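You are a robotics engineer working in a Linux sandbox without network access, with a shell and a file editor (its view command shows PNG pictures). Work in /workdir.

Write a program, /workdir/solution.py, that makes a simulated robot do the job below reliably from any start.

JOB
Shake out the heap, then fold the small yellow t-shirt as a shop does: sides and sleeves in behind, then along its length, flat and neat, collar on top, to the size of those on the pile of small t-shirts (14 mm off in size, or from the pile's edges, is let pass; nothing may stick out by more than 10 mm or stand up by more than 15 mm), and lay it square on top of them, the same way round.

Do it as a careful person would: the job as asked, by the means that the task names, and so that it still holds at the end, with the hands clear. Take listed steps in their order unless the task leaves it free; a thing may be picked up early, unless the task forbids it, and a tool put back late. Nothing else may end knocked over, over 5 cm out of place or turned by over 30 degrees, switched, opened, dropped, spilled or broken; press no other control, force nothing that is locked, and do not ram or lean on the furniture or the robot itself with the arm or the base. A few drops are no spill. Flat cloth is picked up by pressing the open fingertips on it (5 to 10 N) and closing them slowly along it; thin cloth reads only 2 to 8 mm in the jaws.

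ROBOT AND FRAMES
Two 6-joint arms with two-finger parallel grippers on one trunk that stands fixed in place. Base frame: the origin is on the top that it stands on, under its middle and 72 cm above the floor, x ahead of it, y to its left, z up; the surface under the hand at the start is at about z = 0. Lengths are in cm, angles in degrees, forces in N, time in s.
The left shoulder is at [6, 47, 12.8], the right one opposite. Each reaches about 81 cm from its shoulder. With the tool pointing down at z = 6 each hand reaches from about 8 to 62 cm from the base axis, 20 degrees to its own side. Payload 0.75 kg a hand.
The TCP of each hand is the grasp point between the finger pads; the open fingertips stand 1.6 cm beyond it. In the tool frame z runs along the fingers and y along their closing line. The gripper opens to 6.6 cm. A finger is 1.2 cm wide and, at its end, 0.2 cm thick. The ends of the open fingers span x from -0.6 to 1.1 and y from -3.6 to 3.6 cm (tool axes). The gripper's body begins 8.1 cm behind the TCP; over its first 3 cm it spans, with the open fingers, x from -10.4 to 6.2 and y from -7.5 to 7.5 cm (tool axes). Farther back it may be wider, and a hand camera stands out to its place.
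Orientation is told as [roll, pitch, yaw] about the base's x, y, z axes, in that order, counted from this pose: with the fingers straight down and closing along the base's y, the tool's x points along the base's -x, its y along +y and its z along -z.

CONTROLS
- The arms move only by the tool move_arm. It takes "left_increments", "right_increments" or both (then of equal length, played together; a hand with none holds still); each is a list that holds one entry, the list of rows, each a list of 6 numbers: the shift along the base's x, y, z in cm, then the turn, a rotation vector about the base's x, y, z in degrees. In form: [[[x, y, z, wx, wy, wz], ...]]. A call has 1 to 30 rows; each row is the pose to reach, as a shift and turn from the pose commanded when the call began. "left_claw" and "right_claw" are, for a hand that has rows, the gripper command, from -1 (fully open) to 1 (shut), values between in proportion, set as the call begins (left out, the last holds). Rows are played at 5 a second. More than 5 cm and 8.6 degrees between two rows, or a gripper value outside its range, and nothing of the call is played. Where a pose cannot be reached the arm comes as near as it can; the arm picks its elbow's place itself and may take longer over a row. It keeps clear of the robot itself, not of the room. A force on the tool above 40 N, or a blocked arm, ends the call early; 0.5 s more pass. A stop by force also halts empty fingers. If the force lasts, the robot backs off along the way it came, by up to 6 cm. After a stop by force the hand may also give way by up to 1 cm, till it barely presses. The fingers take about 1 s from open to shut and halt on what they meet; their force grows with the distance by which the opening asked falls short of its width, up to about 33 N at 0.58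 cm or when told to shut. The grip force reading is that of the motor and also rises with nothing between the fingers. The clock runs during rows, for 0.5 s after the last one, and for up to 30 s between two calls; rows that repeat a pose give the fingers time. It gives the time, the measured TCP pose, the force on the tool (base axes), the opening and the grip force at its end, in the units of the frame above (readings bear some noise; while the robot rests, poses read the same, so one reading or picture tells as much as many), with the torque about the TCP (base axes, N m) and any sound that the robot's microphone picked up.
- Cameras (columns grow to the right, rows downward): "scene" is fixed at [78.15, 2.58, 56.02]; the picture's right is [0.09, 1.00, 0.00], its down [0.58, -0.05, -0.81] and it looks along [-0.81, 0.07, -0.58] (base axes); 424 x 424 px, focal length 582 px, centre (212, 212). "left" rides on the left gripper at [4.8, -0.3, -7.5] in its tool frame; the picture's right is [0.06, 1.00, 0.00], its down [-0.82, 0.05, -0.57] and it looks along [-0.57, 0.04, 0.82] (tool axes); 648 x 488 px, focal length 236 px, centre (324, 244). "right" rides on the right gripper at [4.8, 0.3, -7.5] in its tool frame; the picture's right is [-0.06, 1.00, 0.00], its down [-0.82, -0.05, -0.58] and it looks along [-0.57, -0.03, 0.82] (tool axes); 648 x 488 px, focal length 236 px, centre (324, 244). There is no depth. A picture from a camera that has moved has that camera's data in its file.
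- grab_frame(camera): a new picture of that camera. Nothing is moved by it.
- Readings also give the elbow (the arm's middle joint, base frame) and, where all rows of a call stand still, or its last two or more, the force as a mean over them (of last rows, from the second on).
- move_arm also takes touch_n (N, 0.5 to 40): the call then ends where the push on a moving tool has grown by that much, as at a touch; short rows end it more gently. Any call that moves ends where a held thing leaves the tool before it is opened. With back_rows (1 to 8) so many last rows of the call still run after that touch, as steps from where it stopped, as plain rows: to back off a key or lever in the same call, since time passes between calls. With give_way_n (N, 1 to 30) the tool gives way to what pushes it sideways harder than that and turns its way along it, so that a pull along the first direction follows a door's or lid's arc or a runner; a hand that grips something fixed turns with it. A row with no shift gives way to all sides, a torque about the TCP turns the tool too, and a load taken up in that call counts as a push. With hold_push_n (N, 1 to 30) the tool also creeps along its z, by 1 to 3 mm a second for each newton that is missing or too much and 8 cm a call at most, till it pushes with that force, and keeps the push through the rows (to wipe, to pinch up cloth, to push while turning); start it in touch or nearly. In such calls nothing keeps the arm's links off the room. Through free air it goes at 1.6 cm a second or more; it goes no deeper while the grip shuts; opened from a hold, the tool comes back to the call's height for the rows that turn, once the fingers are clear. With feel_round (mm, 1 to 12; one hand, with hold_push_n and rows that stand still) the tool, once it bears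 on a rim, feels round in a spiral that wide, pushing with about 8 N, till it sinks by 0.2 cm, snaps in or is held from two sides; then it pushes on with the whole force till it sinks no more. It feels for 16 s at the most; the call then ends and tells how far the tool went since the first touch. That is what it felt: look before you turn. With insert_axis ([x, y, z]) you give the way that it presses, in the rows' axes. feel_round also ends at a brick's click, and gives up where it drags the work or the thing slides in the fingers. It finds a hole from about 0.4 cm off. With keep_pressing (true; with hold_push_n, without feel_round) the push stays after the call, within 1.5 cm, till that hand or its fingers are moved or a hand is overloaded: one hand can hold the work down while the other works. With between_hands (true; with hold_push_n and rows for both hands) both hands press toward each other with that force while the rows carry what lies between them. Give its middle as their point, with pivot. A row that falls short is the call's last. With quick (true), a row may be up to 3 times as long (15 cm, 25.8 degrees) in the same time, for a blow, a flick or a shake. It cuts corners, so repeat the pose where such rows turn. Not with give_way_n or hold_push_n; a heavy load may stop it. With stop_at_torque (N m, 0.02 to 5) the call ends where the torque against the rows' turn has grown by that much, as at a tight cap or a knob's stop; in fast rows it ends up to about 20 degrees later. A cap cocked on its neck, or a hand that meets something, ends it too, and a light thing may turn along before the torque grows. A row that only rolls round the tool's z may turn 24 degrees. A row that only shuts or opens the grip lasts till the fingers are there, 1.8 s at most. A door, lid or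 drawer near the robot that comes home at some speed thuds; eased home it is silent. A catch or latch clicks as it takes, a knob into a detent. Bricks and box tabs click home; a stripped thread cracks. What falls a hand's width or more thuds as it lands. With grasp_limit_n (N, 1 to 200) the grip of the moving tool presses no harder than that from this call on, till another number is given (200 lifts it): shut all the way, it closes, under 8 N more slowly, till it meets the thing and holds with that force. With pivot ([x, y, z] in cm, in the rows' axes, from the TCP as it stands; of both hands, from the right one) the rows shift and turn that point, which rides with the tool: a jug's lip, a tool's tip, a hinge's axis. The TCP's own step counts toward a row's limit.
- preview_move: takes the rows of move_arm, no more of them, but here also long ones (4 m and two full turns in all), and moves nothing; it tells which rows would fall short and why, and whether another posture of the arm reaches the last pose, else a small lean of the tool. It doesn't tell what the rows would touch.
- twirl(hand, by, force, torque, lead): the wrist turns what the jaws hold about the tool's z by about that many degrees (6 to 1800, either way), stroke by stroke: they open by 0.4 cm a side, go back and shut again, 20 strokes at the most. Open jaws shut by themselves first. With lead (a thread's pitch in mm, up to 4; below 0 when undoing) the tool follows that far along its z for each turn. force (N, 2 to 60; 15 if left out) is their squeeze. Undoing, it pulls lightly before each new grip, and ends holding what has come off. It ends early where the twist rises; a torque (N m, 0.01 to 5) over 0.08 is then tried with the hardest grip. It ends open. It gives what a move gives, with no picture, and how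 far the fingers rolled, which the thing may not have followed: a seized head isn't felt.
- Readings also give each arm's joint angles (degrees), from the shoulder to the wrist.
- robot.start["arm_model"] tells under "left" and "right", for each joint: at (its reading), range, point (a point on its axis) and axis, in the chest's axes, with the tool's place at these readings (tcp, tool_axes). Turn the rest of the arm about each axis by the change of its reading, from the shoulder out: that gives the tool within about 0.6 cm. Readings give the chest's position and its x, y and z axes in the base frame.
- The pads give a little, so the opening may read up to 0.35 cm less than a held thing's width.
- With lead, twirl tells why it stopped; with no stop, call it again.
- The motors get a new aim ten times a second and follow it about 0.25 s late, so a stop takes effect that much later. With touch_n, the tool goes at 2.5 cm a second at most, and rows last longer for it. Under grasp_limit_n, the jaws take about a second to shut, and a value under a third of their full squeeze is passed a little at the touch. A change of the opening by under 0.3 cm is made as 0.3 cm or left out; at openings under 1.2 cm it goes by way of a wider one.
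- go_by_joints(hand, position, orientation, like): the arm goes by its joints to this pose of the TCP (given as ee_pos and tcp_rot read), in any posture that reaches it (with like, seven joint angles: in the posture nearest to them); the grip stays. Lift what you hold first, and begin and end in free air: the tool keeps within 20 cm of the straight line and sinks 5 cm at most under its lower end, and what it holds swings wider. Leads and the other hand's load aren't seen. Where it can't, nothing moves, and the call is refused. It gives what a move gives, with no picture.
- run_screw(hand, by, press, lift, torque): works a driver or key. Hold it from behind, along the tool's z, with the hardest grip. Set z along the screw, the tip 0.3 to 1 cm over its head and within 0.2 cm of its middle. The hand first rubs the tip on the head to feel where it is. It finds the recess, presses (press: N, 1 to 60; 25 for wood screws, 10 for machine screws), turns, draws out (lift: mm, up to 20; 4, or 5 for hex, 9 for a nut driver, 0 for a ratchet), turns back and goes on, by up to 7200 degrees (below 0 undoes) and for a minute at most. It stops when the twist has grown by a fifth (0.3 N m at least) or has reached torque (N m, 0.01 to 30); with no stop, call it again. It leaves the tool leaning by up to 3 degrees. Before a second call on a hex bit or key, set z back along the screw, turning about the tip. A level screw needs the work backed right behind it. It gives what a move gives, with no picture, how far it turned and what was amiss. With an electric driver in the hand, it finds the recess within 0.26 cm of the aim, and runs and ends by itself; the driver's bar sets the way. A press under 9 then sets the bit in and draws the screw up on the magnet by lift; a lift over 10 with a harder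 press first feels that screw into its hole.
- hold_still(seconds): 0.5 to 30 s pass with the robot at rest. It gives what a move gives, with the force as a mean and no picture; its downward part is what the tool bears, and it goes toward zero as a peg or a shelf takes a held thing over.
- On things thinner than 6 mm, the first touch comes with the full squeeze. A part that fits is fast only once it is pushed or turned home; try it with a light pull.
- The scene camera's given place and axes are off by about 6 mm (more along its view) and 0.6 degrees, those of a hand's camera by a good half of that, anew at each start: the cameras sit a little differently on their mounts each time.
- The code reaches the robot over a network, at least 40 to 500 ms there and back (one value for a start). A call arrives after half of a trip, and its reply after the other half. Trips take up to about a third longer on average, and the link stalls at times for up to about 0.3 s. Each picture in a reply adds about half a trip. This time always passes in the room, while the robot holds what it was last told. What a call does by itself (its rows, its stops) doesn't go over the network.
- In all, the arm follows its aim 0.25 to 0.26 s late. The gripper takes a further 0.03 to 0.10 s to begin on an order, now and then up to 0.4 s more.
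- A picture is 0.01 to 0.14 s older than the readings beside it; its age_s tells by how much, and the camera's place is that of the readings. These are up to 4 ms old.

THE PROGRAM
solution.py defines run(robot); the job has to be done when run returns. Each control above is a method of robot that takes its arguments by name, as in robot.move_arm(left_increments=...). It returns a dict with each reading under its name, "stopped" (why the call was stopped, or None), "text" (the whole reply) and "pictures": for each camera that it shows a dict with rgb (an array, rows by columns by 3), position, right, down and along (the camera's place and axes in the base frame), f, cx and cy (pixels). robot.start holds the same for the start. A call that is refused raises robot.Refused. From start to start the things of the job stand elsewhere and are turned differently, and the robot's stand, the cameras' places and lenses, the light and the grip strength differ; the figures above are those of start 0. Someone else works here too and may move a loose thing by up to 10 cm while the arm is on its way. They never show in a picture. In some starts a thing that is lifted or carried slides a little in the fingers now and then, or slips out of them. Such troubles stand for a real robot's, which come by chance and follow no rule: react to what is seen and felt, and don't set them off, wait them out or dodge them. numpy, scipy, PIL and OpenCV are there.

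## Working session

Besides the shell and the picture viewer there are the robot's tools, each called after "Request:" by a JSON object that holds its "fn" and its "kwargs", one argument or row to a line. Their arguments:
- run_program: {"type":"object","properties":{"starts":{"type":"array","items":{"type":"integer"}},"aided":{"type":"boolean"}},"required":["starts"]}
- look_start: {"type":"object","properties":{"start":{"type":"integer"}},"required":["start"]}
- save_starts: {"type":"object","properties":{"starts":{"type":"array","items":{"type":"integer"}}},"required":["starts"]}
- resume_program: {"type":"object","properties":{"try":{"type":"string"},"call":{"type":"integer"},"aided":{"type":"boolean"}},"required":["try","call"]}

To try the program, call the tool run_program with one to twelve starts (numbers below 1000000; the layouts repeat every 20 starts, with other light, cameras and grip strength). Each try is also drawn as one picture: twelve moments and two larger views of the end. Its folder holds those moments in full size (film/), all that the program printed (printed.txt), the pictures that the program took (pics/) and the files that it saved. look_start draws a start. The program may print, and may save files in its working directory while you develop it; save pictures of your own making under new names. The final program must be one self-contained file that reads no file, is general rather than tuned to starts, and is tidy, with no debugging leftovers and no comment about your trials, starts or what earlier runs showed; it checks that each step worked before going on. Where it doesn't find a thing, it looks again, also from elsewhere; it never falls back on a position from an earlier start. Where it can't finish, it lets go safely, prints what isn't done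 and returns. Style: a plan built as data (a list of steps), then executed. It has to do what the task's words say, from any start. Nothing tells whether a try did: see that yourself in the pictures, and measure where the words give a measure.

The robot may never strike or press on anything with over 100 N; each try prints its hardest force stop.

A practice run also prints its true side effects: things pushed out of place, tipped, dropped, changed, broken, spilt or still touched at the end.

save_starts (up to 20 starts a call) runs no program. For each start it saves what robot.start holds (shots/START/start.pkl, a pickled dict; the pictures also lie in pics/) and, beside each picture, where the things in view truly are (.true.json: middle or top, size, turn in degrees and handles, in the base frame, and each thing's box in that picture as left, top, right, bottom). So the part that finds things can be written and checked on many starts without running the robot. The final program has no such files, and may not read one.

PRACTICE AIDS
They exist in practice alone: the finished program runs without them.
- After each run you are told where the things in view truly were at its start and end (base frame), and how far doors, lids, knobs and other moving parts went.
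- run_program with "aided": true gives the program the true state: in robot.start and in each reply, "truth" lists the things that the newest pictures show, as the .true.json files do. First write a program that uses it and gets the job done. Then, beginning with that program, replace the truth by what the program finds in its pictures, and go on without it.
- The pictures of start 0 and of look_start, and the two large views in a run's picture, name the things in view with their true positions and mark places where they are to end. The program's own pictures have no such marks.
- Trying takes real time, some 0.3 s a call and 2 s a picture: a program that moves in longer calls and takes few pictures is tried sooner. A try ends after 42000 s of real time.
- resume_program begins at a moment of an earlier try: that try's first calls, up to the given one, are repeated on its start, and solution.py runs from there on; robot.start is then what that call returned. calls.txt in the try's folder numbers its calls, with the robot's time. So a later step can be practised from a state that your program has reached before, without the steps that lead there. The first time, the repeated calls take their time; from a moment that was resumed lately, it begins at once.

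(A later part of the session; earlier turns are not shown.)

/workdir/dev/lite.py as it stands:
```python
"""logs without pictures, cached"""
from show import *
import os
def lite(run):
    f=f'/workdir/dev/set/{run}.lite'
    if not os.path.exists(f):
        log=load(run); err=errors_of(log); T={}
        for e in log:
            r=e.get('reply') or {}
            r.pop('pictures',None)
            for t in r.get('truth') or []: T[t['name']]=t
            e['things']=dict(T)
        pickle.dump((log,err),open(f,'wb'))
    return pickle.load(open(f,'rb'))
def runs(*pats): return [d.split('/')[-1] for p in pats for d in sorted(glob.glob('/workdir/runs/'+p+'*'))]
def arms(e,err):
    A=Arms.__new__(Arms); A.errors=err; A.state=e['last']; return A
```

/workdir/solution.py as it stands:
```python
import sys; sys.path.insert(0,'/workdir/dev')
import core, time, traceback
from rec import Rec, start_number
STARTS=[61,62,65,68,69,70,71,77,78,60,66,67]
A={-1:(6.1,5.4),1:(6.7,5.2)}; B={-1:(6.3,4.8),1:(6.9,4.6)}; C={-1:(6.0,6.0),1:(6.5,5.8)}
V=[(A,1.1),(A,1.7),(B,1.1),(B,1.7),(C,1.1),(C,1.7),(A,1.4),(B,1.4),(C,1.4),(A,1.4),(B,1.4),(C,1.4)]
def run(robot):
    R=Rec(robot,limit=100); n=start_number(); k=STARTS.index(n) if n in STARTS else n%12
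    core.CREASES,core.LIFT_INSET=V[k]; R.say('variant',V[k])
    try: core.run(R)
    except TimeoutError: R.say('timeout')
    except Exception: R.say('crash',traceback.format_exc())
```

```bash
cd /workdir/dev; OMP_NUM_THREADS=1 python3 t29.py 013 2>&1 | cut -c1-170 | head -130
```

```text
== 013_start60 variant ({-1: (6.1, 5.4), 1: (6.7, 5.2)}, 1.4) [[-6.7, -6.8, -6.9, -6.8, -6.6], [7.4, 7.0, 7.0, 7.1, 7.5]] 3.1
  # 92 span 10.9 z  5.6 dz  2.9 lean  29  29 yaw   0   0 gap 6.58 6.58 |   1.1  16.7 |  -1.2  15.9 |   0.5  10.5 |   4.9  11.9 |   0.4  17.8
      aim left [26.2  8.5  0. ] [ 0.  -0.3  0. ] 0.07
      aim right [28.7 -2.3  0. ] [-0.2  0.3  0. ] 0.07
  # 95 span  8.2 z  1.0 dz -0.1 lean  30  30 yaw  -2  -2 gap 6.47 6.47 |   1.9  16.0 |  -0.5  15.4 |   0.2   9.3 |   4.6  10.5 |   0.0  16.7
  # 96 span  7.1 z  0.9 dz -0.1 lean  31  31 yaw  -2  -3 gap 0.59 0.73 |   2.5  13.2 |  -0.7  12.8 |   0.1   7.2 |   4.6   8.4 |   0.4  14.3
  # 97 span  8.2 z  2.3 dz  0.3 lean  29  29 yaw   0   0 gap 0.59 0.70 |   1.9  13.1 |  -1.1  12.7 |   0.3   7.2 |   4.8   8.6 |   0.7  14.3
  # 98 span 10.6 z 21.3 dz -0.4 lean  29   7 yaw   6   2 gap 0.53 0.66 |   5.9  14.5 |  -7.0  13.6 |  -1.2  12.7 |  -0.1  13.0 |   0.1  15.7
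  #102 span 10.7 z 18.0 dz -0.4 lean  25   3 yaw   3  -0 gap 0.53 0.66 |   6.6  14.3 |  -7.6  13.4 |  -1.7  13.8 |   0.3  13.0 |   0.1  15.6
      setback fold the  row 11 steps farther than a row can; nothing moved
== 013_start61 variant ({-1: (6.1, 5.4), 1: (6.7, 5.2)}, 1.1) [[-6.9, -6.9, -6.9, -6.8, -6.7], [7.8, 7.6, 7.0, 7.2, 7.7]] 2.8
  # 91 span 10.8 z  5.8 dz  1.9 lean  19  19 yaw  -0   0 gap 6.59 6.59 |   2.4  16.8 |  -0.3  16.9 |   4.2   9.7 |   4.3  11.7 |  -0.5  18.3
      aim left [25.8  8.3  0. ] [ 0.1 -0.3  0. ] 0.08
      aim right [28.5 -2.9  0. ] [0.1 0.5 0. ] 0.03
  # 94 span  9.0 z  0.7 dz  0.1 lean  21  21 yaw  -2  -3 gap 6.26 6.30 |   2.8  15.6 |  -0.1  15.7 |   3.8   7.8 |   4.0  10.3 |  -1.1  17.0
  # 95 span  8.6 z  0.7 dz  0.2 lean  21  21 yaw  -2  -3 gap 0.72 0.61 |   2.9  13.2 |  -0.7  13.5 |   3.8   5.6 |   4.0   8.2 |  -1.3  14.4
  # 96 span 10.2 z  2.0 dz  0.8 lean  18  19 yaw  -0  -0 gap 0.68 0.61 |   2.1  12.8 |  -0.9  13.3 |   3.8   5.8 |   4.1   8.4 |  -1.3  14.6
  # 97 span 11.2 z 20.9 dz -0.1 lean  33  -0 yaw   2   1 gap 0.68 0.61 |   2.9  13.2 |  -7.7  14.8 |  -1.3  13.2 |   0.4  11.3 |  -2.3  14.7
  #101 span 11.2 z 17.7 dz -0.0 lean  29  -0 yaw  -1   0 gap 0.68 0.61 |   3.3  13.2 |  -8.0  13.6 |  -1.5  13.3 |   0.5  11.3 |  -2.2  14.8
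  #102 span 12.0 z  6.3 dz -0.3 lean  30   2 yaw  14   2 gap 0.68 0.61 |   4.7  10.5 |  -7.2  11.1 |  -0.6  11.7 |   1.7   8.9 |  -1.1  13.9
      box [[0.7, 2.6], [0.2, -0.2]] [np.float64(3.3), np.float64(2.6), np.float64(2.6), np.float64(0.7)] [6.5 7.1] t
== 013_start62 variant ({-1: (6.1, 5.4), 1: (6.7, 5.2)}, 1.7) [[-5.8, -6.1, -6.1, -6.2, -6.4], [7.0, 6.7, 6.3, 6.2, 6.4]] 3.0
  # 80 span  8.1 z  5.7 dz  1.7 lean  29  39 yaw   2   2 gap 6.55 6.60 |  -0.0  16.2 |   0.1  16.4 |   3.4  12.9 |   0.4  12.7 |   0.6  18.6
      aim left [26.7  8.   0. ] [ 0.1 -0.3  0. ] 0.11
      aim right [28.6 -0.4  0. ] [-0.3  0.2  0. ] 0.09
  # 83 span  6.0 z  1.2 dz -0.3 lean  31  41 yaw  -2  -3 gap 6.51 6.30 |   1.3  15.4 |   1.4  15.6 |   2.6  11.3 |  -0.5  11.0 |  -0.5  17.2
  # 84 span  4.6 z  0.9 dz -0.0 lean  31  41 yaw  -4  -5 gap 0.72 0.70 |   1.7  13.0 |   1.1  13.4 |   2.0   9.6 |  -1.2   8.8 |  -1.3  14.6
  # 85 span  5.6 z  2.3 dz  0.5 lean  29  39 yaw   0  -1 gap 0.69 0.68 |   0.5  12.7 |  -0.0  13.2 |   2.0   9.9 |  -1.2   9.0 |  -1.2  14.9
  # 86 span  8.3 z 21.2 dz -0.3 lean  36  14 yaw -17 -12 gap 0.66 0.68 |   5.6  14.6 |  -6.1  15.2 |  -0.3  14.8 |  -2.8  11.4 |  -2.5  14.4
  # 90 span  7.8 z 18.0 dz -0.5 lean  31  13 yaw  10   4 gap 0.65 0.65 |   6.0  15.0 |  -7.0  13.9 |   0.7  14.9 |  -1.8  12.0 |  -0.8  14.9
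  # 91 span  8.6 z  6.2 dz  0.1 lean  28  13 yaw  13   2 gap 0.65 0.65 |   9.9  11.3 |  -5.6  12.3 |   2.7  15.0 |  -0.6  11.7 |   0.9  14.7
      box [[0.6, 0.4], [0.3, 0.7]] [np.float64(1.0), np.float64(0.7), np.float64(2.7), np.float64(1.4)] [6.3 7.7] to
== 013_start65 variant ({-1: (6.3, 4.8), 1: (6.9, 4.6)}, 1.1) [[-7.1, -7.0, -6.9, -7.0, -7.1], [7.8, 7.8, 7.0, 6.7, 6.4]] 2.9
  # 93 span 11.1 z  5.7 dz  2.1 lean  20  19 yaw   0   0 gap 6.60 6.60 |   0.5  16.3 |  -0.4  16.7 |   5.0  11.3 |   5.9  12.2 |  -0.1  18.1
      aim left [26.3  9.2  0. ] [-0.2 -0.5  0. ] 0.07
      aim right [28.5 -2.3  0. ] [0.  0.2 0. ] 0.05
  # 96 span  8.9 z  0.6 dz  0.3 lean  21  20 yaw  -3  -4 gap 6.40 6.30 |   1.9  15.5 |   0.6  15.9 |   4.7   9.7 |   5.6  10.7 |  -0.6  16.9
  # 97 span  8.6 z  0.6 dz  0.2 lean  22  21 yaw  -4  -5 gap 0.69 0.66 |   3.6  13.2 |  -0.6  13.6 |   4.9   7.5 |   5.7   8.5 |  -0.6  14.2
  # 98 span 10.1 z  1.9 dz  0.8 lean  19  19 yaw  -2  -2 gap 0.66 0.63 |   3.0  12.9 |  -1.0  13.4 |   5.1   7.9 |   5.9   8.9 |  -0.4  14.6
  # 99 span 11.5 z 21.0 dz  0.3 lean  25   4 yaw   0   2 gap 0.66 0.63 |   5.3  13.4 |  -2.1  14.5 |   0.9  12.9 |   2.3  13.3 |  -1.0  15.3
  #103 span 11.4 z 17.7 dz  0.3 lean  20   8 yaw  -0   1 gap 0.66 0.63 |   5.4  13.4 |  -1.9  13.5 |   1.0  12.9 |   2.6  13.3 |  -0.8  15.3
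  #104 span 12.0 z  5.8 dz -0.9 lean  30   4 yaw  17   7 gap 0.66 0.63 |   8.2   9.9 |   0.1  10.9 |   2.7  10.3 |   4.4   9.7 |   0.7  14.2
      box [[0.5, 1.7], [0.6, -0.5]] [np.float64(2.2), np.float64(1.7), np.float64(2.4), np.float64(0.4)] [6.8 7.2] t
== 013_start66 variant ({-1: (6.3, 4.8), 1: (6.9, 4.6)}, 1.4) [[-6.5, -7.4, -7.5, -7.4, -6.8], [7.3, 7.3, 6.7, 6.5, 6.0]] 3.4
  # 99 span 11.2 z  5.7 dz  2.6 lean  29  29 yaw   1   1 gap 6.60 6.60 |  -0.4  15.5 |  -0.2  15.6 |   1.0  10.5 |   5.7  10.5 |   0.9  18.3
      aim left [26.4  8.7  0. ] [-0.2 -0.5  0. ] 0.06
      aim right [28.9 -2.4  0. ] [-0.1  0.2  0. ] 0.11
  #102 span  8.5 z  1.0 dz -0.1 lean  31  31 yaw  -5  -5 gap 6.31 6.31 |   1.3  14.8 |   1.5  14.9 |   0.1   9.1 |   4.9   9.0 |  -0.7  17.1
  #103 span  7.4 z  0.7 dz  0.4 lean  31  31 yaw  -6  -6 gap 0.59 0.53 |   2.7  12.8 |   1.2  13.1 |  -0.2   7.2 |   4.7   6.9 |  -0.6  14.3
  #104 span  8.7 z  2.1 dz  0.9 lean  29  30 yaw  -4  -3 gap 0.57 0.51 |   1.9  12.6 |   0.4  12.8 |   0.0   7.2 |   5.0   7.3 |  -0.4  14.6
  #105 span 11.1 z 21.3 dz -0.5 lean  29  14 yaw  -2   3 gap 0.55 0.49 |   2.2  13.7 |  -5.0  14.3 |  -3.7  12.8 |   3.6  13.0 |   0.2  16.0
  #109 span 11.1 z 17.6 dz -1.5 lean  29  14 yaw  -2   3 gap 0.55 0.49 |   2.1  13.7 |  -5.3  13.8 |  -3.9  12.5 |   3.3  13.1 |  -0.8  16.0
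  #110 span 12.1 z  6.3 dz  0.9 lean  28   4 yaw   9  -5 gap 0.55 0.34 |   4.0   9.8 |  -4.6  10.7 |  -2.4  11.7 |   5.9  10.1 |   1.8  14.8
      box [[0.4, 1.6], [1.0, -0.6]] [np.float64(2.0), np.float64(1.6), np.float64(2.1), np.float64(0.9)] [7.2 8.1] t
== 013_start67 variant ({-1: (6.0, 6.0), 1: (6.5, 5.8)}, 1.4) [[-6.8, -10.3, -8.3, -7.1, -7.0], [7.9, 7.4, 6.9, 7.2, 7.4]] 2.6
  #101 span 10.9 z  5.6 dz  3.1 lean  30  29 yaw   1   1 gap 6.56 6.58 |   2.8  15.0 |  -1.0  15.9 |  -9.4  10.4 |  -1.1  13.3 |  -0.3  18.6
      aim left [26.7  8.9  0. ] [ 0.1 -0.2  0. ] 0.1
      aim right [28.6 -2.1  0. ] [-0.4  0.5  0. ] 0.14
  #104 span  8.4 z  0.9 dz -0.2 lean  30  31 yaw   2   2 gap 6.28 6.28 |   2.3  14.3 |  -1.8  15.1 |  -9.4   9.0 |  -1.0  12.1 |  -0.1  17.8
  #105 span  7.4 z  0.8 dz -0.0 lean  31  31 yaw  -1  -2 gap 0.72 0.72 |   3.8  11.6 |  -1.9  12.6 | -10.0   6.0 |  -2.0  10.2 |  -1.2  15.1
  #106 span  8.6 z  2.2 dz  0.4 lean  28  30 yaw   2   2 gap 0.70 0.70 |   3.1  11.4 |  -2.5  12.3 |  -9.8   7.3 |  -1.5  10.7 |  -0.2  15.6
  #107 span 11.0 z 21.3 dz -0.5 lean  36  13 yaw   1   3 gap 0.68 0.64 |   6.4  13.6 |  -5.5  13.6 |  -4.6  14.3 |   1.6  13.7 |  -1.2  16.4
  #111 span 11.0 z 17.8 dz -0.1 lean  25   5 yaw  -3   4 gap 0.68 0.64 |   7.9  13.1 |  -6.0  13.7 |  -4.8  13.7 |   3.2  13.6 |  -0.9  16.4
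  #112 span 11.5 z  5.9 dz -0.2 lean  25   4 yaw   7  -5 gap 0.70 0.64 |   8.0  10.5 |  -5.9  10.9 |  -4.2  11.7 |   5.0  13.2 |  -1.1  14.9
      box [[2.3, 0.1], [1.2, -0.6]] [np.float64(2.4), np.float64(2.3), np.float64(1.5), np.float64(1.3)] [6.2 7.6] t
== 013_start68 variant ({-1: (6.3, 4.8), 1: (6.9, 4.6)}, 1.7) [[-7.1, -6.7, -6.8, -6.7, -6.4], [7.4, 7.4, 6.9, 7.0, 7.0]] 3.6
  # 96 span  9.8 z  5.8 dz  2.3 lean  20  27 yaw   1   1 gap 6.57 6.61 |   1.2  16.1 |   0.7  15.9 |   3.3  12.3 |   0.2  10.9 |  -0.0  18.4
      aim left [27.1  8.6  0. ] [-0.2 -0.2  0. ] 0.06
      aim right [29.8 -1.2  0. ] [ 0.1 -0.1  0. ] 0.07
  # 99 span  8.4 z  0.6 dz  0.2 lean  21  28 yaw  -3  -3 gap 6.31 6.31 |   2.2  15.1 |   1.7  14.6 |   2.8  11.0 |  -0.3   9.5 |  -1.2  17.4
  #100 span  7.8 z  0.3 dz  0.7 lean  21  29 yaw  -8  -9 gap 0.65 0.46 |   4.3  13.1 |   1.7  13.3 |   2.3   8.8 |  -0.8   7.3 |  -1.8  15.0
  #101 span  9.0 z  1.6 dz  1.5 lean  18  27 yaw  -4  -4 gap 0.49 0.46 |   3.2  13.0 |   0.5  13.2 |   2.7   9.0 |  -0.4   7.4 |  -1.1  15.2
  #102 span 10.1 z 21.0 dz -0.3 lean  33  -1 yaw   2   1 gap 0.46 0.42 |   2.1  13.6 |  -4.3  14.3 |  -1.3  13.1 |  -2.0  10.5 |  -2.8  15.9
  #106 span 10.1 z 17.6 dz  0.1 lean  30   4 yaw  -0   1 gap 0.46 0.42 |   2.7  13.5 |  -3.8  14.1 |  -0.8  13.2 |  -1.6  10.7 |  -2.1  16.1
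  #107 span 11.0 z  6.1 dz -0.6 lean  24  12 yaw  15  -2 gap 0.46 0.42 |   4.8   9.4 |  -3.0   9.4 |   0.9  11.6 |  -0.9  10.2 |  -1.0  15.4
      box [[-0.3, 1.8], [0.5, -0.7]] [np.float64(1.6), np.float64(1.8), np.float64(1.6), np.float64(1.9)] [7.2 9.1] 
== 013_start69 variant ({-1: (6.0, 6.0), 1: (6.5, 5.8)}, 1.1) [[-6.5, -7.9, -7.0, -7.2, -7.3], [7.2, 7.2, 7.1, 7.4, 7.6]] 2.8
  # 86 span 10.8 z  5.9 dz  2.4 lean  29  29 yaw   1   2 gap 6.61 6.61 |   2.9  17.2 |  -2.1  16.6 |  -6.3  12.9 |   2.1  12.7 |   1.0  18.3
      aim left [26.2  9.8  0. ] [ 0.1 -0.5  0. ] 0.04
      aim right [28.4 -1.7  0. ] [0.  0.2 0. ] 0.11
  # 89 span  8.3 z  1.0 dz -0.0 lean  31  31 yaw  -2  -2 gap 6.32 6.32 |   4.4  16.5 |  -0.7  16.1 |  -6.5  10.6 |   2.0  10.9 |   0.5  16.9
  # 90 span  7.7 z  0.9 dz  0.0 lean  32  31 yaw  -2  -3 gap 0.64 0.64 |   4.5  13.8 |  -1.5  13.6 |  -6.9   8.5 |   1.7   8.6 |   0.7  14.3
  # 91 span  9.0 z  2.3 dz  0.9 lean  29  29 yaw  -1  -1 gap 0.64 0.64 |   3.8  13.6 |  -1.5  13.5 |  -6.6   9.1 |   2.0   8.7 |   1.2  14.4
  # 92 span 11.9 z 22.0 dz -1.0 lean  27   6 yaw  23  19 gap 0.64 0.61 |   4.0  14.4 |  -8.0  13.8 |  -5.4  12.8 |   1.7  12.1 |  -0.1  15.0
  # 96 span 12.0 z 18.6 dz -0.2 lean  23  10 yaw  23  18 gap 0.64 0.61 |   5.0  14.2 |  -7.4  14.2 |  -4.8  13.1 |   2.5  12.1 |   0.8  15.0
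  # 97 span 17.7 z  4.1 dz -1.3 lean  15  -3 yaw -19 -46 gap 0.00 0.55 |   5.8  10.0 |  -8.6  10.8 |  -6.2  11.8 |   1.5   9.7 |  -1.4  12.1
      setback fold the  stopped in row 23 (left hand): the held thing left the tool; the commanded pose is now the m
== 013_start70 variant ({-1: (6.0, 6.0), 1: (6.5, 5.8)}, 1.7) [[-7.2, -7.1, -7.2, -7.0, -7.3], [7.7, 7.1, 7.2, 7.1, 7.5]] 2.8
  # 80 span 10.3 z  5.6 dz  2.3 lean  19  39 yaw   3   3 gap 6.61 6.61 |   2.7  17.1 |  -1.9  15.5 |   3.3  13.1 |   0.7  11.9 |   1.7  18.9
      aim left [25.9  8.4  0. ] [ 0.2 -0.2  0. ] 0.06
      aim right [28.5 -2.2  0. ] [-0.1  0.3  0. ] 0.08
  # 83 span  8.6 z  1.0 dz -0.3 lean  21  40 yaw  -1  -1 gap 6.30 6.30 |   3.8  16.1 |  -1.2  14.8 |   2.3  11.7 |  -0.0  10.4 |   0.5  17.7
  # 84 span  7.5 z  0.9 dz -0.3 lean  21  41 yaw  -5  -6 gap 0.80 0.70 |   4.9  13.5 |  -2.1  12.5 |   1.9   9.3 |  -0.9   8.0 |  -0.2  15.0
  # 85 span  8.8 z  2.3 dz  0.3 lean  19  39 yaw  -1  -2 gap 0.80 0.66 |   3.9  13.7 |  -2.8  12.5 |   2.2   9.8 |  -0.3   8.5 |   0.9  15.3
  # 86 span 10.8 z 21.3 dz -0.4 lean  36  13 yaw   1   3 gap 0.77 0.63 |   6.3  14.7 |  -8.2  13.9 |  -3.1  14.9 |  -1.7  10.5 |   1.5  15.7
  # 90 span 10.9 z 17.8 dz -0.0 lean  24   4 yaw  -3   3 gap 0.77 0.63 |   7.8  13.9 |  -8.8  13.8 |  -3.4  13.7 |  -1.6  10.7 |   1.4  15.6
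  # 91 span 11.2 z  6.1 dz -0.4 lean  30   1 yaw  11   2 gap 0.77 0.63 |  10.5  11.1 |  -9.0  12.3 |  -3.0  15.2 |  -1.2  10.7 |   2.4  15.3
      box [[0.9, 2.1], [0.2, 0.3]] [np.float64(3.0), np.float64(2.1), np.float64(1.2), np.float64(0.8)] [6.5 7.3] to
== 013_start71 variant ({-1: (6.1, 5.4), 1: (6.7, 5.2)}, 1.4) [[-7.0, -6.9, -6.9, -6.6, -6.6], [7.5, 7.3, 7.1, 7.3, 7.6]] 2.8
  # 89 span 10.1 z  5.5 dz  2.3 lean  20  39 yaw   1   1 gap 6.61 6.61 |   4.0  16.8 |  -0.6  16.3 |   3.5  10.2 |   5.0  11.3 |   0.7  18.0
      aim left [25.9  8.4  0. ] [ 0.1 -0.3  0. ] 0.06
      aim right [28.5 -2.3  0. ] [-0.4 -0.5  0. ] 0.04
  # 92 span  9.2 z  1.0 dz -0.6 lean  21  41 yaw  -0   0 gap 6.33 6.30 |   4.3  15.8 |  -0.4  15.5 |   3.7   9.3 |   5.2  10.0 |   1.0  17.2
  # 93 span  8.2 z  0.7 dz  0.1 lean  21  41 yaw  -2  -2 gap 0.63 0.42 |   5.1  13.2 |  -0.9  13.6 |   3.5   7.4 |   5.0   7.5 |   1.3  14.6
  # 94 span  9.4 z  2.0 dz  0.3 lean  18  39 yaw   2   2 gap 0.59 0.42 |   4.1  13.2 |  -1.8  13.3 |   3.6   7.5 |   5.1   8.0 |   1.3  15.0
  # 95 span 10.5 z 21.3 dz -0.4 lean  36  14 yaw   2   2 gap 0.59 0.38 |   3.5  13.8 |  -8.2  14.7 |  -3.7  15.3 |   1.2  12.9 |   0.6  15.9
  # 99 span 10.7 z 17.9 dz -0.5 lean  27  10 yaw   3   1 gap 0.59 0.38 |   3.1  13.6 |  -9.8  14.2 |  -6.3  13.9 |   1.6  13.1 |   0.7  15.9
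  #100 span 11.2 z  5.9 dz  0.2 lean  21   8 yaw  10  -1 gap 0.59 0.32 |   5.7   9.5 |  -8.7  11.5 |  -4.8  12.9 |   3.5  10.1 |   1.8  14.9
      box [[0.0, 3.9], [1.3, -1.1]] [np.float64(4.0), np.float64(3.9), np.float64(2.2), np.float64(1.0)] [6.7 7.7] t
== 013_start77 variant ({-1: (6.3, 4.8), 1: (6.9, 4.6)}, 1.4) [[-6.6, -6.5, -6.5, -6.2, -6.1], [7.5, 7.1, 6.4, 6.2, 6.3]] 2.8
  # 80 span  9.3 z  5.3 dz  2.8 lean  20  26 yaw   2   3 gap 6.60 6.57 |  -0.3  15.7 |   0.6  16.3 |   1.0  11.9 |   0.7  12.6 |   0.4  18.4
      aim left [26.1  8.   0. ] [ 0.1 -0.1  0. ] 0.08
      aim right [28.8 -1.6  0. ] [0.  0.2 0. ] 0.07
  # 83 span  8.1 z  0.7 dz -0.0 lean  21  28 yaw  -1  -1 gap 6.30 6.27 |   0.9  15.0 |   1.6  15.6 |   0.5  10.4 |   0.2  11.5 |  -0.3  17.4
  # 84 span  7.2 z  0.5 dz  0.3 lean  21  29 yaw  -3  -4 gap 0.66 0.73 |   1.2  12.6 |   1.7  13.3 |   0.1   8.4 |  -0.2   9.0 |  -0.7  14.7
  # 85 span  8.4 z  2.0 dz  0.8 lean  18  27 yaw  -0  -1 gap 0.63 0.73 |   0.6  12.3 |   1.0  13.0 |   0.3   8.8 |  -0.2   9.3 |  -0.5  15.0
  # 86 span  9.3 z 21.2 dz -0.6 lean  33  -0 yaw   4  -0 gap 0.63 0.73 |   1.0  13.5 |  -4.2  14.3 |  -0.6  14.0 |  -3.3  11.4 |  -2.2  15.0
  # 90 span  9.3 z 17.5 dz  0.4 lean  36  -1 yaw  -1  -1 gap 0.63 0.73 |   1.4  13.1 |  -3.6  13.4 |   0.1  13.4 |  -2.3  11.7 |  -1.2  15.2
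  # 91 span 10.2 z  6.4 dz  0.0 lean  23  15 yaw  16  -8 gap 0.63 0.69 |   2.8  11.4 |  -3.4  11.7 |   1.0  12.0 |  -1.9  11.3 |  -0.9  14.8
      box [[0.0, 0.9], [0.7, -0.3]] [np.float64(0.9), np.float64(0.9), np.float64(1.1), np.float64(0.8)] [6.6 7.4] t
== 013_start78 variant ({-1: (6.0, 6.0), 1: (6.5, 5.8)}, 1.4) [[-7.3, -7.1, -7.2, -7.1, -7.5], [7.5, 7.3, 7.4, 7.3, 7.3]] 2.9
  # 80 span 11.2 z  5.6 dz  2.3 lean  20  19 yaw   0   1 gap 6.59 6.59 |   2.5  17.4 |  -2.0  16.1 |  -1.8  13.4 |   2.8  11.8 |   1.5  18.4
      aim left [25.9  8.7  0. ] [ 0.  -0.4  0. ] 0.07
      aim right [28.9 -2.8  0. ] [0.  0.2 0. ] 0.08
  # 83 span  9.7 z  0.7 dz  0.2 lean  21  20 yaw  -1  -2 gap 6.30 6.26 |   3.3  16.3 |  -1.5  15.2 |  -1.9  12.1 |   2.7  10.6 |   1.4  17.5
  # 84 span  9.2 z  0.6 dz  0.3 lean  21  21 yaw  -3  -4 gap 0.79 0.68 |   3.6  13.9 |  -1.5  12.5 |  -2.1   9.6 |   2.5   8.2 |   1.3  14.7
  # 85 span 10.5 z  2.0 dz  0.7 lean  18  19 yaw   1   1 gap 0.76 0.68 |   2.4  13.8 |  -2.3  12.3 |  -1.7   9.7 |   2.8   8.1 |   1.8  14.7
  # 86 span 11.5 z 21.3 dz -0.3 lean  32  -0 yaw   1   2 gap 0.76 0.68 |   6.3  15.1 |  -5.4  13.0 |  -2.3  13.0 |  -1.2  11.0 |   0.3  15.2
  # 90 span 11.6 z 17.7 dz  0.4 lean  27  -0 yaw   1   2 gap 0.76 0.68 |   7.1  14.3 |  -5.2  13.3 |  -1.9  13.3 |  -0.5  11.0 |   1.2  15.1
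  # 91 span 12.2 z  6.2 dz -0.5 lean  24   3 yaw  14   2 gap 0.76 0.68 |  10.1  12.3 |  -4.1   9.4 |  -0.5  11.0 |   1.0   9.5 |   1.4  14.6
```

```bash
cd /workdir/dev; cat fake.py; cat rec.py; cat t32.py; ls ../runs | tail -15; df -h /workdir | tail -1
```

```text
"""Kinematic stand-in with a paper shirt: only for catching crashes, reach and row limits."""
import pickle, numpy as np, sys, os, importlib.util, json, glob, cv2
from scipy.spatial.transform import Rotation as Rot
import core
from core import at,norm,unit,heading,azimuth,Frame,UP
class Fake:
    class Refused(Exception): pass
    def __init__(s,n):
        s.start=pickle.load(open(f'/workdir/shots/{n%20}/start.pkl','rb')); s.T={}; s.rng=np.random.default_rng(n)
        for f in glob.glob(f'/workdir/shots/{n%20}/pics/*.true.json'):
            for t in json.load(open(f))['things']: s.T[t['name']]=t
        s.start['truth']=list(s.T.values()); s.st=dict(s.start); s.k=0; s.X=None; s.held={}; s.top=0; s.up=1
        g=np.array([(a,d) for a in np.arange(-21,21,.3) for d in np.arange(0,36,.3) if cv2.pointPolygonTest(np.float32(core.PATTERN),(a,d),True)>=.2])
        H,C=core.HEM_CORNER,core.CUFF_TOP
        s.U=np.r_[[(-H[0],H[1]),H,C,(-C[0],C[1]),core.NAPE],g]
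        s.fl=np.array([norm(s.U-(a,7.8))<1 for a in(-4.4,0,4.4)]); s.start['pictures']={c:s.grab_frame(c)['pictures'][c] for c in s.start['pictures']}
    def truth(s):
        if s.X is not None: s.T['small yellow t-shirt']=dict(s.T['small yellow t-shirt'],own_corners=s.X[:4].round(1).tolist(),neck=s.X[4].round(1).tolist())
        return list(s.T.values())
    def tip(s,h):
        M=Rot.from_euler('xyz',s.st[h+'_tcp_rot'],degrees=True).as_matrix(); return np.array(s.st[h+'_ee_pos'])-1.6*M[:,2],M
    def grab_frame(s,camera):
        p=dict(s.start['pictures'][camera])
        if camera!='scene':
            t,M=s.tip(camera); M0=Rot.from_euler('xyz',s.start[camera+'_tcp_rot'],degrees=True).as_matrix(); D=M@M0.T
            p['position']=s.st[camera+'_ee_pos']+D@np.subtract(p['position'],s.start[camera+'_ee_pos'])
            for k in('right','down','along'): p[k]=D@p[k]
        im=np.zeros_like(p['rgb']); im[:]=(170,115,70); ax=np.array([p['right'],p['down'],p['along']]).T
        def dots(X,col):
            L=(X-p['position'])@ax; L=L[L[:,2]>2]
            for l in L: cv2.circle(im,(int(16*(p['cx']-.5+p['f']*l[0]/l[2])),int(16*(p['cy']-.5+p['f']*l[1]/l[2]))),int(16*.25*p['f']/l[2]),col,-1,shift=4)
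        w=s.T['folded white t-shirt']; u=w['yaw']+90; F=Frame(at(w['centre'],3.5)+7.8*heading(u)+.5*heading(u+90),u); k=(abs(s.U[:,0])<8)&(s.U[:,1]<17.6)
        dots(F.point(s.U[k]),(215,212,208))
        q=norm((s.U-(0,0))/(5.2,5.5)); dots(F.point(s.U[(q>.7)&(q<.95)]),(185,182,180))
        for f,c in zip(s.fl,((215,70,60),(130,80,170),(215,70,60))): dots(F.point(s.U[f]),c)
        X=s.X
        if X is None:
            c=np.array(s.T['small yellow t-shirt']['own_corners'])[[0,2,3]]; X=np.array([at(c[0]+a*(c[1]-c[0])+b*(c[2]-c[0]),.3) for a in np.arange(0,1,.012) for b in np.arange(0,1-a,.012)])
        up=s.up
        if len(s.held)==2 and s.top>30 and s.X is not None:
            l,r=s.tip('left')[0],s.tip('right')[0]; X=(l+r)/2+np.outer(s.U[:,0],unit(l-r))+np.outer(s.U[:,1]-34,UP)
            up=(norm(s.held['left']-s.X[0])<norm(s.held['left']-s.X[1]))==((p['position']-l)@np.cross(l-r,UP)>0)
        dots(X,(190,165,70))
        if s.X is not None and up:
            for f,c in zip(s.fl,((215,90,60),(130,90,140),(215,90,60))): dots(X[f],c)
        p['rgb']=im; return {'pictures':{camera:p},'text':'taken','truth':s.truth()}
    def drop(s):
        A=np.array(list(s.held.values())); B=np.array([at(s.tip(h)[0]) for h in s.held])
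        if s.top>26 and len(A)==2:
            U=s.U[[2,3]][::s.rng.choice([1,-1])] if s.X is None else s.U[[norm(s.X-a).argmin() for a in A]]
            e=unit(U[0]-U[1]); q=s.U-U.mean(0); E=unit(B[0]-B[1]); N=np.cross(E,UP); N*=np.sign(N@([29,4,0]-B.mean(0))); d=q@[e[1],-e[0]]
            s.X=B.mean(0)+np.outer(q@e,E)+np.outer(abs(d) if s.X is None else d*np.sign(d.mean()),N)+.3*UP
            s.up=np.cross(s.X[4]-s.X[0],s.X[1]-s.X[0])[2]<0
        elif s.X is None: pass
        elif s.top>20:
            e=unit(A[0]-A[1]); q=s.X-A.mean(0); E=unit(B[0]-B[1]); s.X=B.mean(0)+np.outer(q@e,E)+np.outer(abs(q@np.cross(e,UP)),np.cross(E,UP))+5*UP; s.up=1
        elif len(A)==2 and norm(A[0]-A[1])>24:
            e=unit(A[0]-A[1]); n=np.cross(e,UP); q=s.X-A.mean(0); d=q@n; E=unit(B[0]-B[1]); s.X=B.mean(0)+np.outer(q@e,E)+np.outer(abs(d)*np.sign(d.mean()),np.cross(E,UP))+.3*UP
        elif norm(A-B).max()>5 and norm(B-at(s.X.mean(0))).min()<norm(A-at(s.X.mean(0))).max()+3:
            for a,b in zip(A,B):
                e=unit(a-b); d=(s.X-(a+b)/2)@e; k=(d>0)&((norm(s.X-a)<14)|(norm(a-b)>26)); s.X=s.X-np.outer(2*d*k,e)
        s.held={}; s.top=0
    def move_arm(s,**k):
        s.st=dict(s.st); s.k+=1
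        if any(k.get(h+'_claw',1)<1 for h in s.held): s.drop()
        for h in('left','right'):
            if h+'_increments' not in k: continue
            rows=np.array(k[h+'_increments'][0]); assert 1<=len(rows)<=30; q=3 if k.get('quick') else 1
            a=np.r_[np.zeros((1,6)),rows]; assert np.linalg.norm(np.diff(a[:,:3],axis=0),axis=1).max()<=5*q,'step'
            r=Rot.from_rotvec(a[:,3:],degrees=True); assert np.degrees((r[1:]*r[:-1].inv()).magnitude()).max()<=8.6*q,'turn'
            R0=Rot.from_euler('xyz',s.st[h+'_tcp_rot'],degrees=True)
            if h in s.held: s.top=max(s.top,s.st[h+'_ee_pos'][2]+rows[:,2].max()-1.6)
            s.st[h+'_ee_pos']=list(np.round(s.st[h+'_ee_pos']+rows[-1,:3],2)); s.st[h+'_tcp_rot']=list(np.round((r[-1]*R0).as_euler('xyz',degrees=True),1))
            if h+'_claw' in k:
                assert -1<=k[h+'_claw']<=1; s.st[h+'_finger_gap']=max(.4,3.3*(1-k[h+'_claw']))
                if k[h+'_claw']==1: s.held[h]=at(s.tip(h)[0])
        s.st['t']+=len(rows)*.2+.7+2*('hold_push_n' in k); s.st['truth']=s.truth()
        return s.st
if __name__=='__main__':
    sp=importlib.util.spec_from_file_location('sol','/workdir/solution.py'); m=importlib.util.module_from_spec(sp); sp.loader.exec_module(m)
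    core.fit_camera_errors=lambda V:({k:0*v for k,v in core.SPREAD.items()},{'left':999,'right':999})
    core.MOST_LAYINGS=int(os.environ.get("ML",1))
    op=core.push_poses
    def pp(p):
        r=op(p); f.T['folded white t-shirt']=dict(f.T['folded white t-shirt'],centre=list(at(p.goal.centre,3)),yaw=p.goal.up-90)
        if f.X is not None and f.X[:,2].mean()>4: f.X=p.goal.centre+(f.X-p.pile.centre)@core.turn((p.goal.up-p.pile.up)*UP).T
        return r
    core.push_poses=pp
    for n in sys.argv[1:]:
        os.makedirs(f'/tmp/f_start{n}',exist_ok=True); os.chdir(f'/tmp/f_start{n}'); f=Fake(int(n)); m.run(f); print(n,'t',round(f.st['t']),'off',None if f.X is None else np.round((f.X.min(0)+f.X.max(0))/2-f.T['folded white t-shirt']['centre'],1))
        os.system("grep '>>' trace.txt | grep -i 'setback' | cut -c1-150; rm -f log.pk")
"""Development only: wraps the robot and records every call."""
import time, pickle, json, numpy as np, os, traceback
class Rec:
    def __init__(s,robot,limit=600):
        s.limit=limit
        s._r=robot; s.start=robot.start; s.Refused=robot.Refused; s.t0=time.time(); s.n=0; s.f=open('trace.txt','w'); s.p=open('log.pk','wb'); s.last=robot.start
        s.things={}; s._truth(robot.start); s.dump(dict(what='start',reply=robot.start))
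    def dump(s,e): pickle.dump(e,s.p); s.p.flush()
    def _truth(s,r):
        for t in r.get('truth') or []: s.things[t['name']]=t
    @property
    def shirt(s): return s.things.get('small yellow t-shirt')
    def say(s,*a): print('  >>',*a,file=s.f,flush=True); s.dump(dict(what='say',text=' '.join(map(str,a)),n=s.n))
    def __getattr__(s,name):
        def call(**k):
            if time.time()-s.t0>60*(s.limit-12*('hold_push_n' in k)): raise TimeoutError
            r=getattr(s._r,name)(**k); s.n+=1; s._truth(r)
            if 'left_ee_pos' in r: s.last=r
            who='/'.join(f.name for f in traceback.extract_stack()[:-1] if f.name not in('<module>','run','play','move','main','call','<lambda>','_run_code','_run_module_as_main'))
            s.dump(dict(what=name,n=s.n,who=who,args=k,reply=r,last={a:b for a,b in s.last.items() if a!='pictures'}))
            o={a:b for a,b in k.items() if 'incr' not in a}
            print(f"#{s.n} {who} {o} t={r.get('t')} real={time.time()-s.t0:.0f}",file=s.f)
            if 'left_ee_pos' in r:
                for h in ('left','right'):
                    if h+'_increments' in k: print('     ',h,len(k[h+'_increments'][0]),r[h+'_ee_pos'],r[h+'_tcp_rot'],'F',r[h+'_ft_force'],'gap',r[h+'_finger_gap'],r[h+'_grasp_force'],file=s.f)
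                extra=r['text'].split('chest axes')[1].split('\n')[1:]
                if extra or r['stopped']: print('      !!',r['stopped'],extra,file=s.f)
                t=s.shirt
                if t: print('      shirt',t['own_corners'],t['neck'],t['lies_open'],t['top_z'],file=s.f)
            s.f.flush()
            return r
        return call
def start_number():
    import re
    m=re.search(r'start(\d+)',os.getcwd()); return int(m.group(1)) if m else 0
def load(run):
    out=[]
    with open(f'/workdir/runs/{run}/log.pk','rb') as f:
        while True:
            try: out.append(pickle.load(f))
            except EOFError: return out
"""landing error of pinches: hover, contact, after closing (tip vs commanded tip), radial/tangential from the shoulder"""
from lite import *
import re,collections
D=collections.defaultdict(list)
for run in runs(*sys.argv[1:]):
    log,err=lite(run); k=0; aims={}
    for i,e in enumerate(log):
        if e['what']=='say':
            if e['text'].startswith('did'): k=0
            if e['text'].startswith('folded'): k+=1
            if e['text'].startswith('aim'):
                n=list(map(float,re.findall(r'-?\d+\.\d*',e['text']))); aims[e['text'].split()[1]]=np.array(n[:3]),np.array(n[3:6]),n[6]
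        if 'hold_push_n' in e.get('args',{}):
            mv=[f for f in log[:i] if f['what']=='move_arm'][-2:]; who=e['who'].split('/')[-3][:10]+str(k)
            for h in HANDS:
                if h+'_increments' not in e['args']: continue
                g,s,m=aims[h]; t=g+s*(m<.3 and 'shake_by' not in who and 'draw' not in who); r=heading(outward(h,g)); ax=np.array([r,cross(UP,r)])
                p=arms(e,err).pose(h); lean=np.degrees(np.arcsin(p.rot[2,0])); c=np.interp(lean, [-10, 0, 10, 40], [0.6, 0, -0.6, -1.0])
                row=[ax@(q.tip+q.rot[:,0]*c-u) for q,u in zip([arms(f,err).pose(h) for f in mv+[e]],(g,t,t))]
                D[who,h].append(np.r_[np.ravel(row),ax@s,wrap(azimuth(p.rot[:,0])-outward(h,g)),lean])
                if who=='fold_side0' and h=='left': print(run,e['n'],np.round(D[who,h][-1],1),e['reply']['left_finger_gap'])
for k,v in D.items(): print(k,len(v),np.round(np.median(v,0),1),np.round(np.std(v,0),1)[:8])
012_start53
012_start54
012_start58
013_start60
013_start61
013_start62
013_start65
013_start66
013_start67
013_start68
013_start69
013_start70
013_start71
013_start77
013_start78
/dev/vda        252G   11G   72G  13% /
```

```bash
cd /workdir/dev; cat > t35.py <<'EOF'
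from lite import *
for run,ns in (('013_start69',(91,92,96,97)),('013_start60',(97,98,102)),('013_start78',(85,86,90,91)),('013_start77',(85,86,90,91)),('013_start70',(85,86,90,91))):
    log,err=lite(run)
    print(run,[e['text'][:40] for e in log if e['what']=='say' and e['text'].startswith('pile')][:4])
    for e in log:
        if e.get('n') in ns and e['what']=='move_arm':
            r=e['reply']; print(' ',e['n'],len(e['args']['left_increments'][0]),r['stopped'],r['text'].split('chest axes')[1].split('\n')[1:])
            for h in HANDS: print('    ',h,r[h+'_ee_pos'],r[h+'_tcp_rot'],r[h+'_joint angles'],r[h+'_ft_force'])
EOF
OMP_NUM_THREADS=1 python3 t35.py | cut -c1-330
```

```text
013_start69 ['pile [ 31.3 -25.1] -37 [([31.1, -24.8], ', 'pile [ 31.3 -25.1] -37 [([31.1, -24.8], ', 'pile [ 31.2 -25. ] -36 [([31.1, -24.8], ', 'pile [ 33.9 -15.2] 7 [([33.8, -15.1], 7)']
  91 3 None ['stops so far: 1, the hardest at 40 N']
     left [25.76, 9.62, 3.66] [-1.8, -27.2, -78.0] [56.9, 10.4, 0.0, 120.9, 26.0, 26.1, -42.8] [1.3, -3.4, -6.9]
     right [28.24, -0.94, 3.5] [2.9, -30.7, 96.5] [55.9, 26.0, 0.0, 97.4, 35.2, 39.8, -65.6] [0.7, 1.2, -7.2]
  92 27 None ['stops so far: 1, the hardest at 40 N']
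     left [43.09, -5.89, 22.02] [16.7, -32.7, -77.7] [56.4, 38.7, 0.0, 40.5, -5.0, 64.9, -15.8] [-5.3, 17.0, -4.8]
     right [43.11, -18.66, 24.12] [8.9, -11.4, 103.5] [31.6, 27.0, 0.0, 50.2, 14.1, 107.4, -69.1] [-13.3, -10.1, -5.5]
  96 2 None ['stops so far: 1, the hardest at 40 N']
     left [42.92, -5.99, 19.17] [17.4, -28.4, -76.3] [57.6, 41.6, 0.0, 39.5, -8.6, 67.1, -13.2] [-1.0, 9.8, -2.4]
     right [43.1, -18.93, 20.35] [8.7, -15.5, 102.0] [29.8, 23.6, 0.0, 63.6, 17.4, 96.3, -72.0] [8.9, 2.8, 4.9]
  97 23 stopped in row 23 (left hand): the held thing left the tool; the commanded pose is now the measured one ['stops so far: 1, the hardest at 40 N', 'stopped in row 23 (left hand): the held thing left the tool; the commanded pose is now the measured one']
     left [25.76, -8.13, 4.6] [11.6, -10.0, -92.4] [72.9, 42.9, 0.0, 60.4, -8.5, 63.8, -15.6] [4.8, -16.1, 1.1]
     right [29.63, -26.61, 5.44] [-38.6, -23.7, 76.1] [59.9, -8.5, 0.0, 150.4, -82.5, 31.0, 63.9] [0.7, 1.6, -7.7]
013_start60 ['pile [ 30.  -26.9] -21 [([29.0, -26.8], ', 'pile [ 30.  -26.9] -21 [([29.0, -26.8], ', 'pile [ 31.8 -15.7] 13 [([31.0, -15.6], 1', 'pile [ 31.7 -15.7] 13 [([31.0, -15.6], 1']
  97 3 None []
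     left [25.47, 8.18, 3.66] [3.3, -27.6, -85.7] [59.3, 11.6, 0.0, 119.3, 22.1, 24.2, -43.9] [0.8, -2.1, -7.3]
     right [28.2, -1.88, 4.09] [4.9, -31.5, 99.7] [53.9, 25.5, 0.0, 97.3, 38.1, 44.5, -72.0] [1.3, 3.4, -7.0]
  98 28 None []
     left [37.56, -7.67, 22.38] [29.3, -25.4, -90.6] [65.1, 35.4, 0.0, 46.3, -18.2, 64.6, -15.9] [-7.7, 16.1, -6.4]
     right [40.59, -19.16, 23.65] [13.6, -10.6, 105.2] [32.6, 24.8, 0.0, 55.2, 14.8, 109.5, -70.1] [-12.2, -4.3, -6.0]
  102 2 None []
     left [36.94, -7.94, 19.2] [29.1, -20.9, -89.5] [66.5, 38.5, 0.0, 45.9, -20.8, 66.8, -14.2] [-6.8, 15.5, -6.7]
     right [40.57, -19.16, 20.42] [19.6, -7.2, 105.3] [33.3, 29.6, 0.0, 54.4, 13.4, 112.3, -70.0] [-13.5, -5.6, -5.7]
013_start78 ['pile [ 34.6 -32.2] 1 [([34.7, -31.8], 1)', 'pile [ 34.6 -32.2] 0 [([34.7, -31.8], 1)', 'pile [ 32.  -17.5] 25 [([32.1, -17.2], 2', 'pile [ 32.  -17.5] 26 [([32.1, -17.2], 2']
  85 3 None []
     left [25.64, 9.33, 3.85] [-2.9, -16.8, -72.7] [59.3, 13.5, 0.0, 112.6, 10.7, 38.7, -21.3] [0.9, -1.2, -6.6]
     right [28.43, -1.81, 3.58] [-3.8, 21.6, -83.3] [57.1, 27.4, 0.0, 91.6, 22.4, 48.7, 126.5] [-0.1, 1.1, -9.0]
  86 15 None []
     left [37.18, -6.36, 22.31] [-1.8, -30.1, -64.3] [58.1, 36.1, 0.0, 42.2, 5.1, 72.0, -7.0] [-4.6, 5.9, -2.1]
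     right [41.97, -17.53, 23.16] [-0.4, 3.0, -67.9] [38.0, 21.8, 0.0, 59.3, 3.1, 98.4, 106.3] [-14.3, -7.3, -7.4]
  90 2 None []
     left [36.95, -6.47, 19.16] [0.5, -25.6, -64.6] [59.4, 39.2, 0.0, 41.4, 1.9, 73.9, -5.3] [-8.9, 15.0, -7.1]
     right [41.91, -17.59, 19.22] [-1.4, 2.8, -68.2] [38.0, 21.6, 0.0, 67.1, 3.1, 91.8, 106.2] [13.3, 13.7, 4.7]
  91 8 None []
     left [24.88, -12.85, 6.96] [15.3, -24.9, -59.6] [79.6, 49.4, 0.0, 47.0, -24.8, 67.2, 29.7] [-0.1, 10.4, 1.7]
     right [28.35, -25.52, 7.93] [31.0, 6.8, -70.2] [50.3, -16.6, 0.0, 144.2, -25.1, 24.2, 142.8] [4.4, 10.8, -0.5]
013_start77 ['pile [ 35.6 -25.7] -32 [([35.3, -25.9], ', 'pile [ 35.6 -25.7] -32 [([35.3, -25.9], ', 'pile [ 36.  -14.9] 10 [([35.9, -15.1], 1', 'pile [ 36. -15.] 9 [([35.9, -15.1], 10),']
  85 3 None []
     left [25.85, 7.62, 3.81] [0.5, -18.5, -75.3] [61.5, 15.0, 0.0, 110.6, 6.5, 36.5, -18.4] [0.4, 0.5, -7.0]
     right [28.3, -1.44, 2.78] [-0.1, 26.4, -71.7] [55.9, 28.0, 0.0, 93.8, 29.8, 45.4, 108.7] [0.8, 0.7, -6.7]
  86 16 None []
     left [42.25, -7.98, 22.18] [27.6, -32.4, -89.0] [59.6, 38.4, 0.0, 42.9, -11.4, 58.7, -19.0] [-9.9, 15.4, -7.1]
     right [44.98, -17.66, 23.09] [-1.7, -1.1, -76.2] [37.1, 30.6, 0.0, 45.0, -0.3, 106.4, 113.2] [-14.1, -7.7, -7.6]
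  90 4 None []
     left [42.38, -8.0, 18.82] [10.7, -35.4, -84.4] [54.4, 41.7, 0.0, 41.5, 8.1, 60.9, -28.2] [-9.1, 11.4, -5.6]
     right [44.82, -17.86, 18.87] [-2.6, -1.6, -76.2] [37.1, 28.9, 0.0, 56.1, -0.4, 98.0, 113.2] [13.7, 14.0, 5.5]
  91 10 None []
     left [28.0, -11.1, 7.73] [37.5, -28.5, -84.3] [80.0, 41.2, 0.0, 67.8, -48.0, 51.2, 30.2] [1.5, -7.4, 2.0]
     right [30.62, -21.71, 7.72] [23.9, 15.0, -78.4] [47.1, -7.6, 0.0, 134.4, -5.7, 25.4, 133.2] [5.2, 12.8, -1.9]
013_start70 ['pile [ 35.4 -32.9] 36 [([36.2, -32.7], 3', 'pile [ 35.4 -33. ] 36 [([36.2, -32.7], 3', 'pile [ 28.  -19.2] 31 [([28.6, -19.1], 3', 'pile [ 27.5 -19.5] 32 [([28.1, -19.3], 3']
  85 3 None []
     left [26.06, 8.89, 4.02] [-1.7, -19.0, -73.6] [59.3, 13.2, 0.0, 113.0, 10.7, 36.2, -22.3] [-0.2, -0.3, -8.0]
     right [29.18, -1.03, 3.73] [-0.8, -40.2, 101.8] [52.5, 25.4, 0.0, 102.4, 54.7, 36.1, -90.2] [-0.8, -0.2, -5.8]
  86 23 None []
     left [33.03, -7.77, 22.45] [-7.4, -35.4, -56.2] [62.5, 28.3, 0.0, 57.5, 4.5, 58.4, 2.7] [-5.9, 12.6, -3.2]
     right [38.22, -18.18, 23.39] [-9.1, -15.1, 123.5] [35.1, 7.2, 0.0, 81.7, 14.7, 81.6, -88.1] [-10.4, -4.4, -6.6]
  90 5 None []
     left [33.62, -8.13, 19.5] [-29.2, -22.8, -52.4] [54.5, 40.6, 0.0, 41.9, 29.4, 75.6, -5.8] [-10.9, 14.6, -5.6]
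     right [37.95, -18.28, 19.63] [-13.8, -5.6, 122.8] [40.3, 4.3, 0.0, 92.1, 3.8, 69.3, -82.8] [10.1, 9.6, 2.5]
  91 8 None []
     left [20.78, -16.18, 7.2] [1.1, -29.7, -50.5] [81.6, 49.1, 0.0, 47.5, -18.4, 59.4, 37.4] [-0.6, 14.3, 0.2]
     right [24.55, -27.0, 7.36] [-42.0, -2.1, 121.5] [59.3, -25.5, 0.0, 157.9, -64.0, 18.7, -4.6] [3.3, 9.0, -1.4]
```

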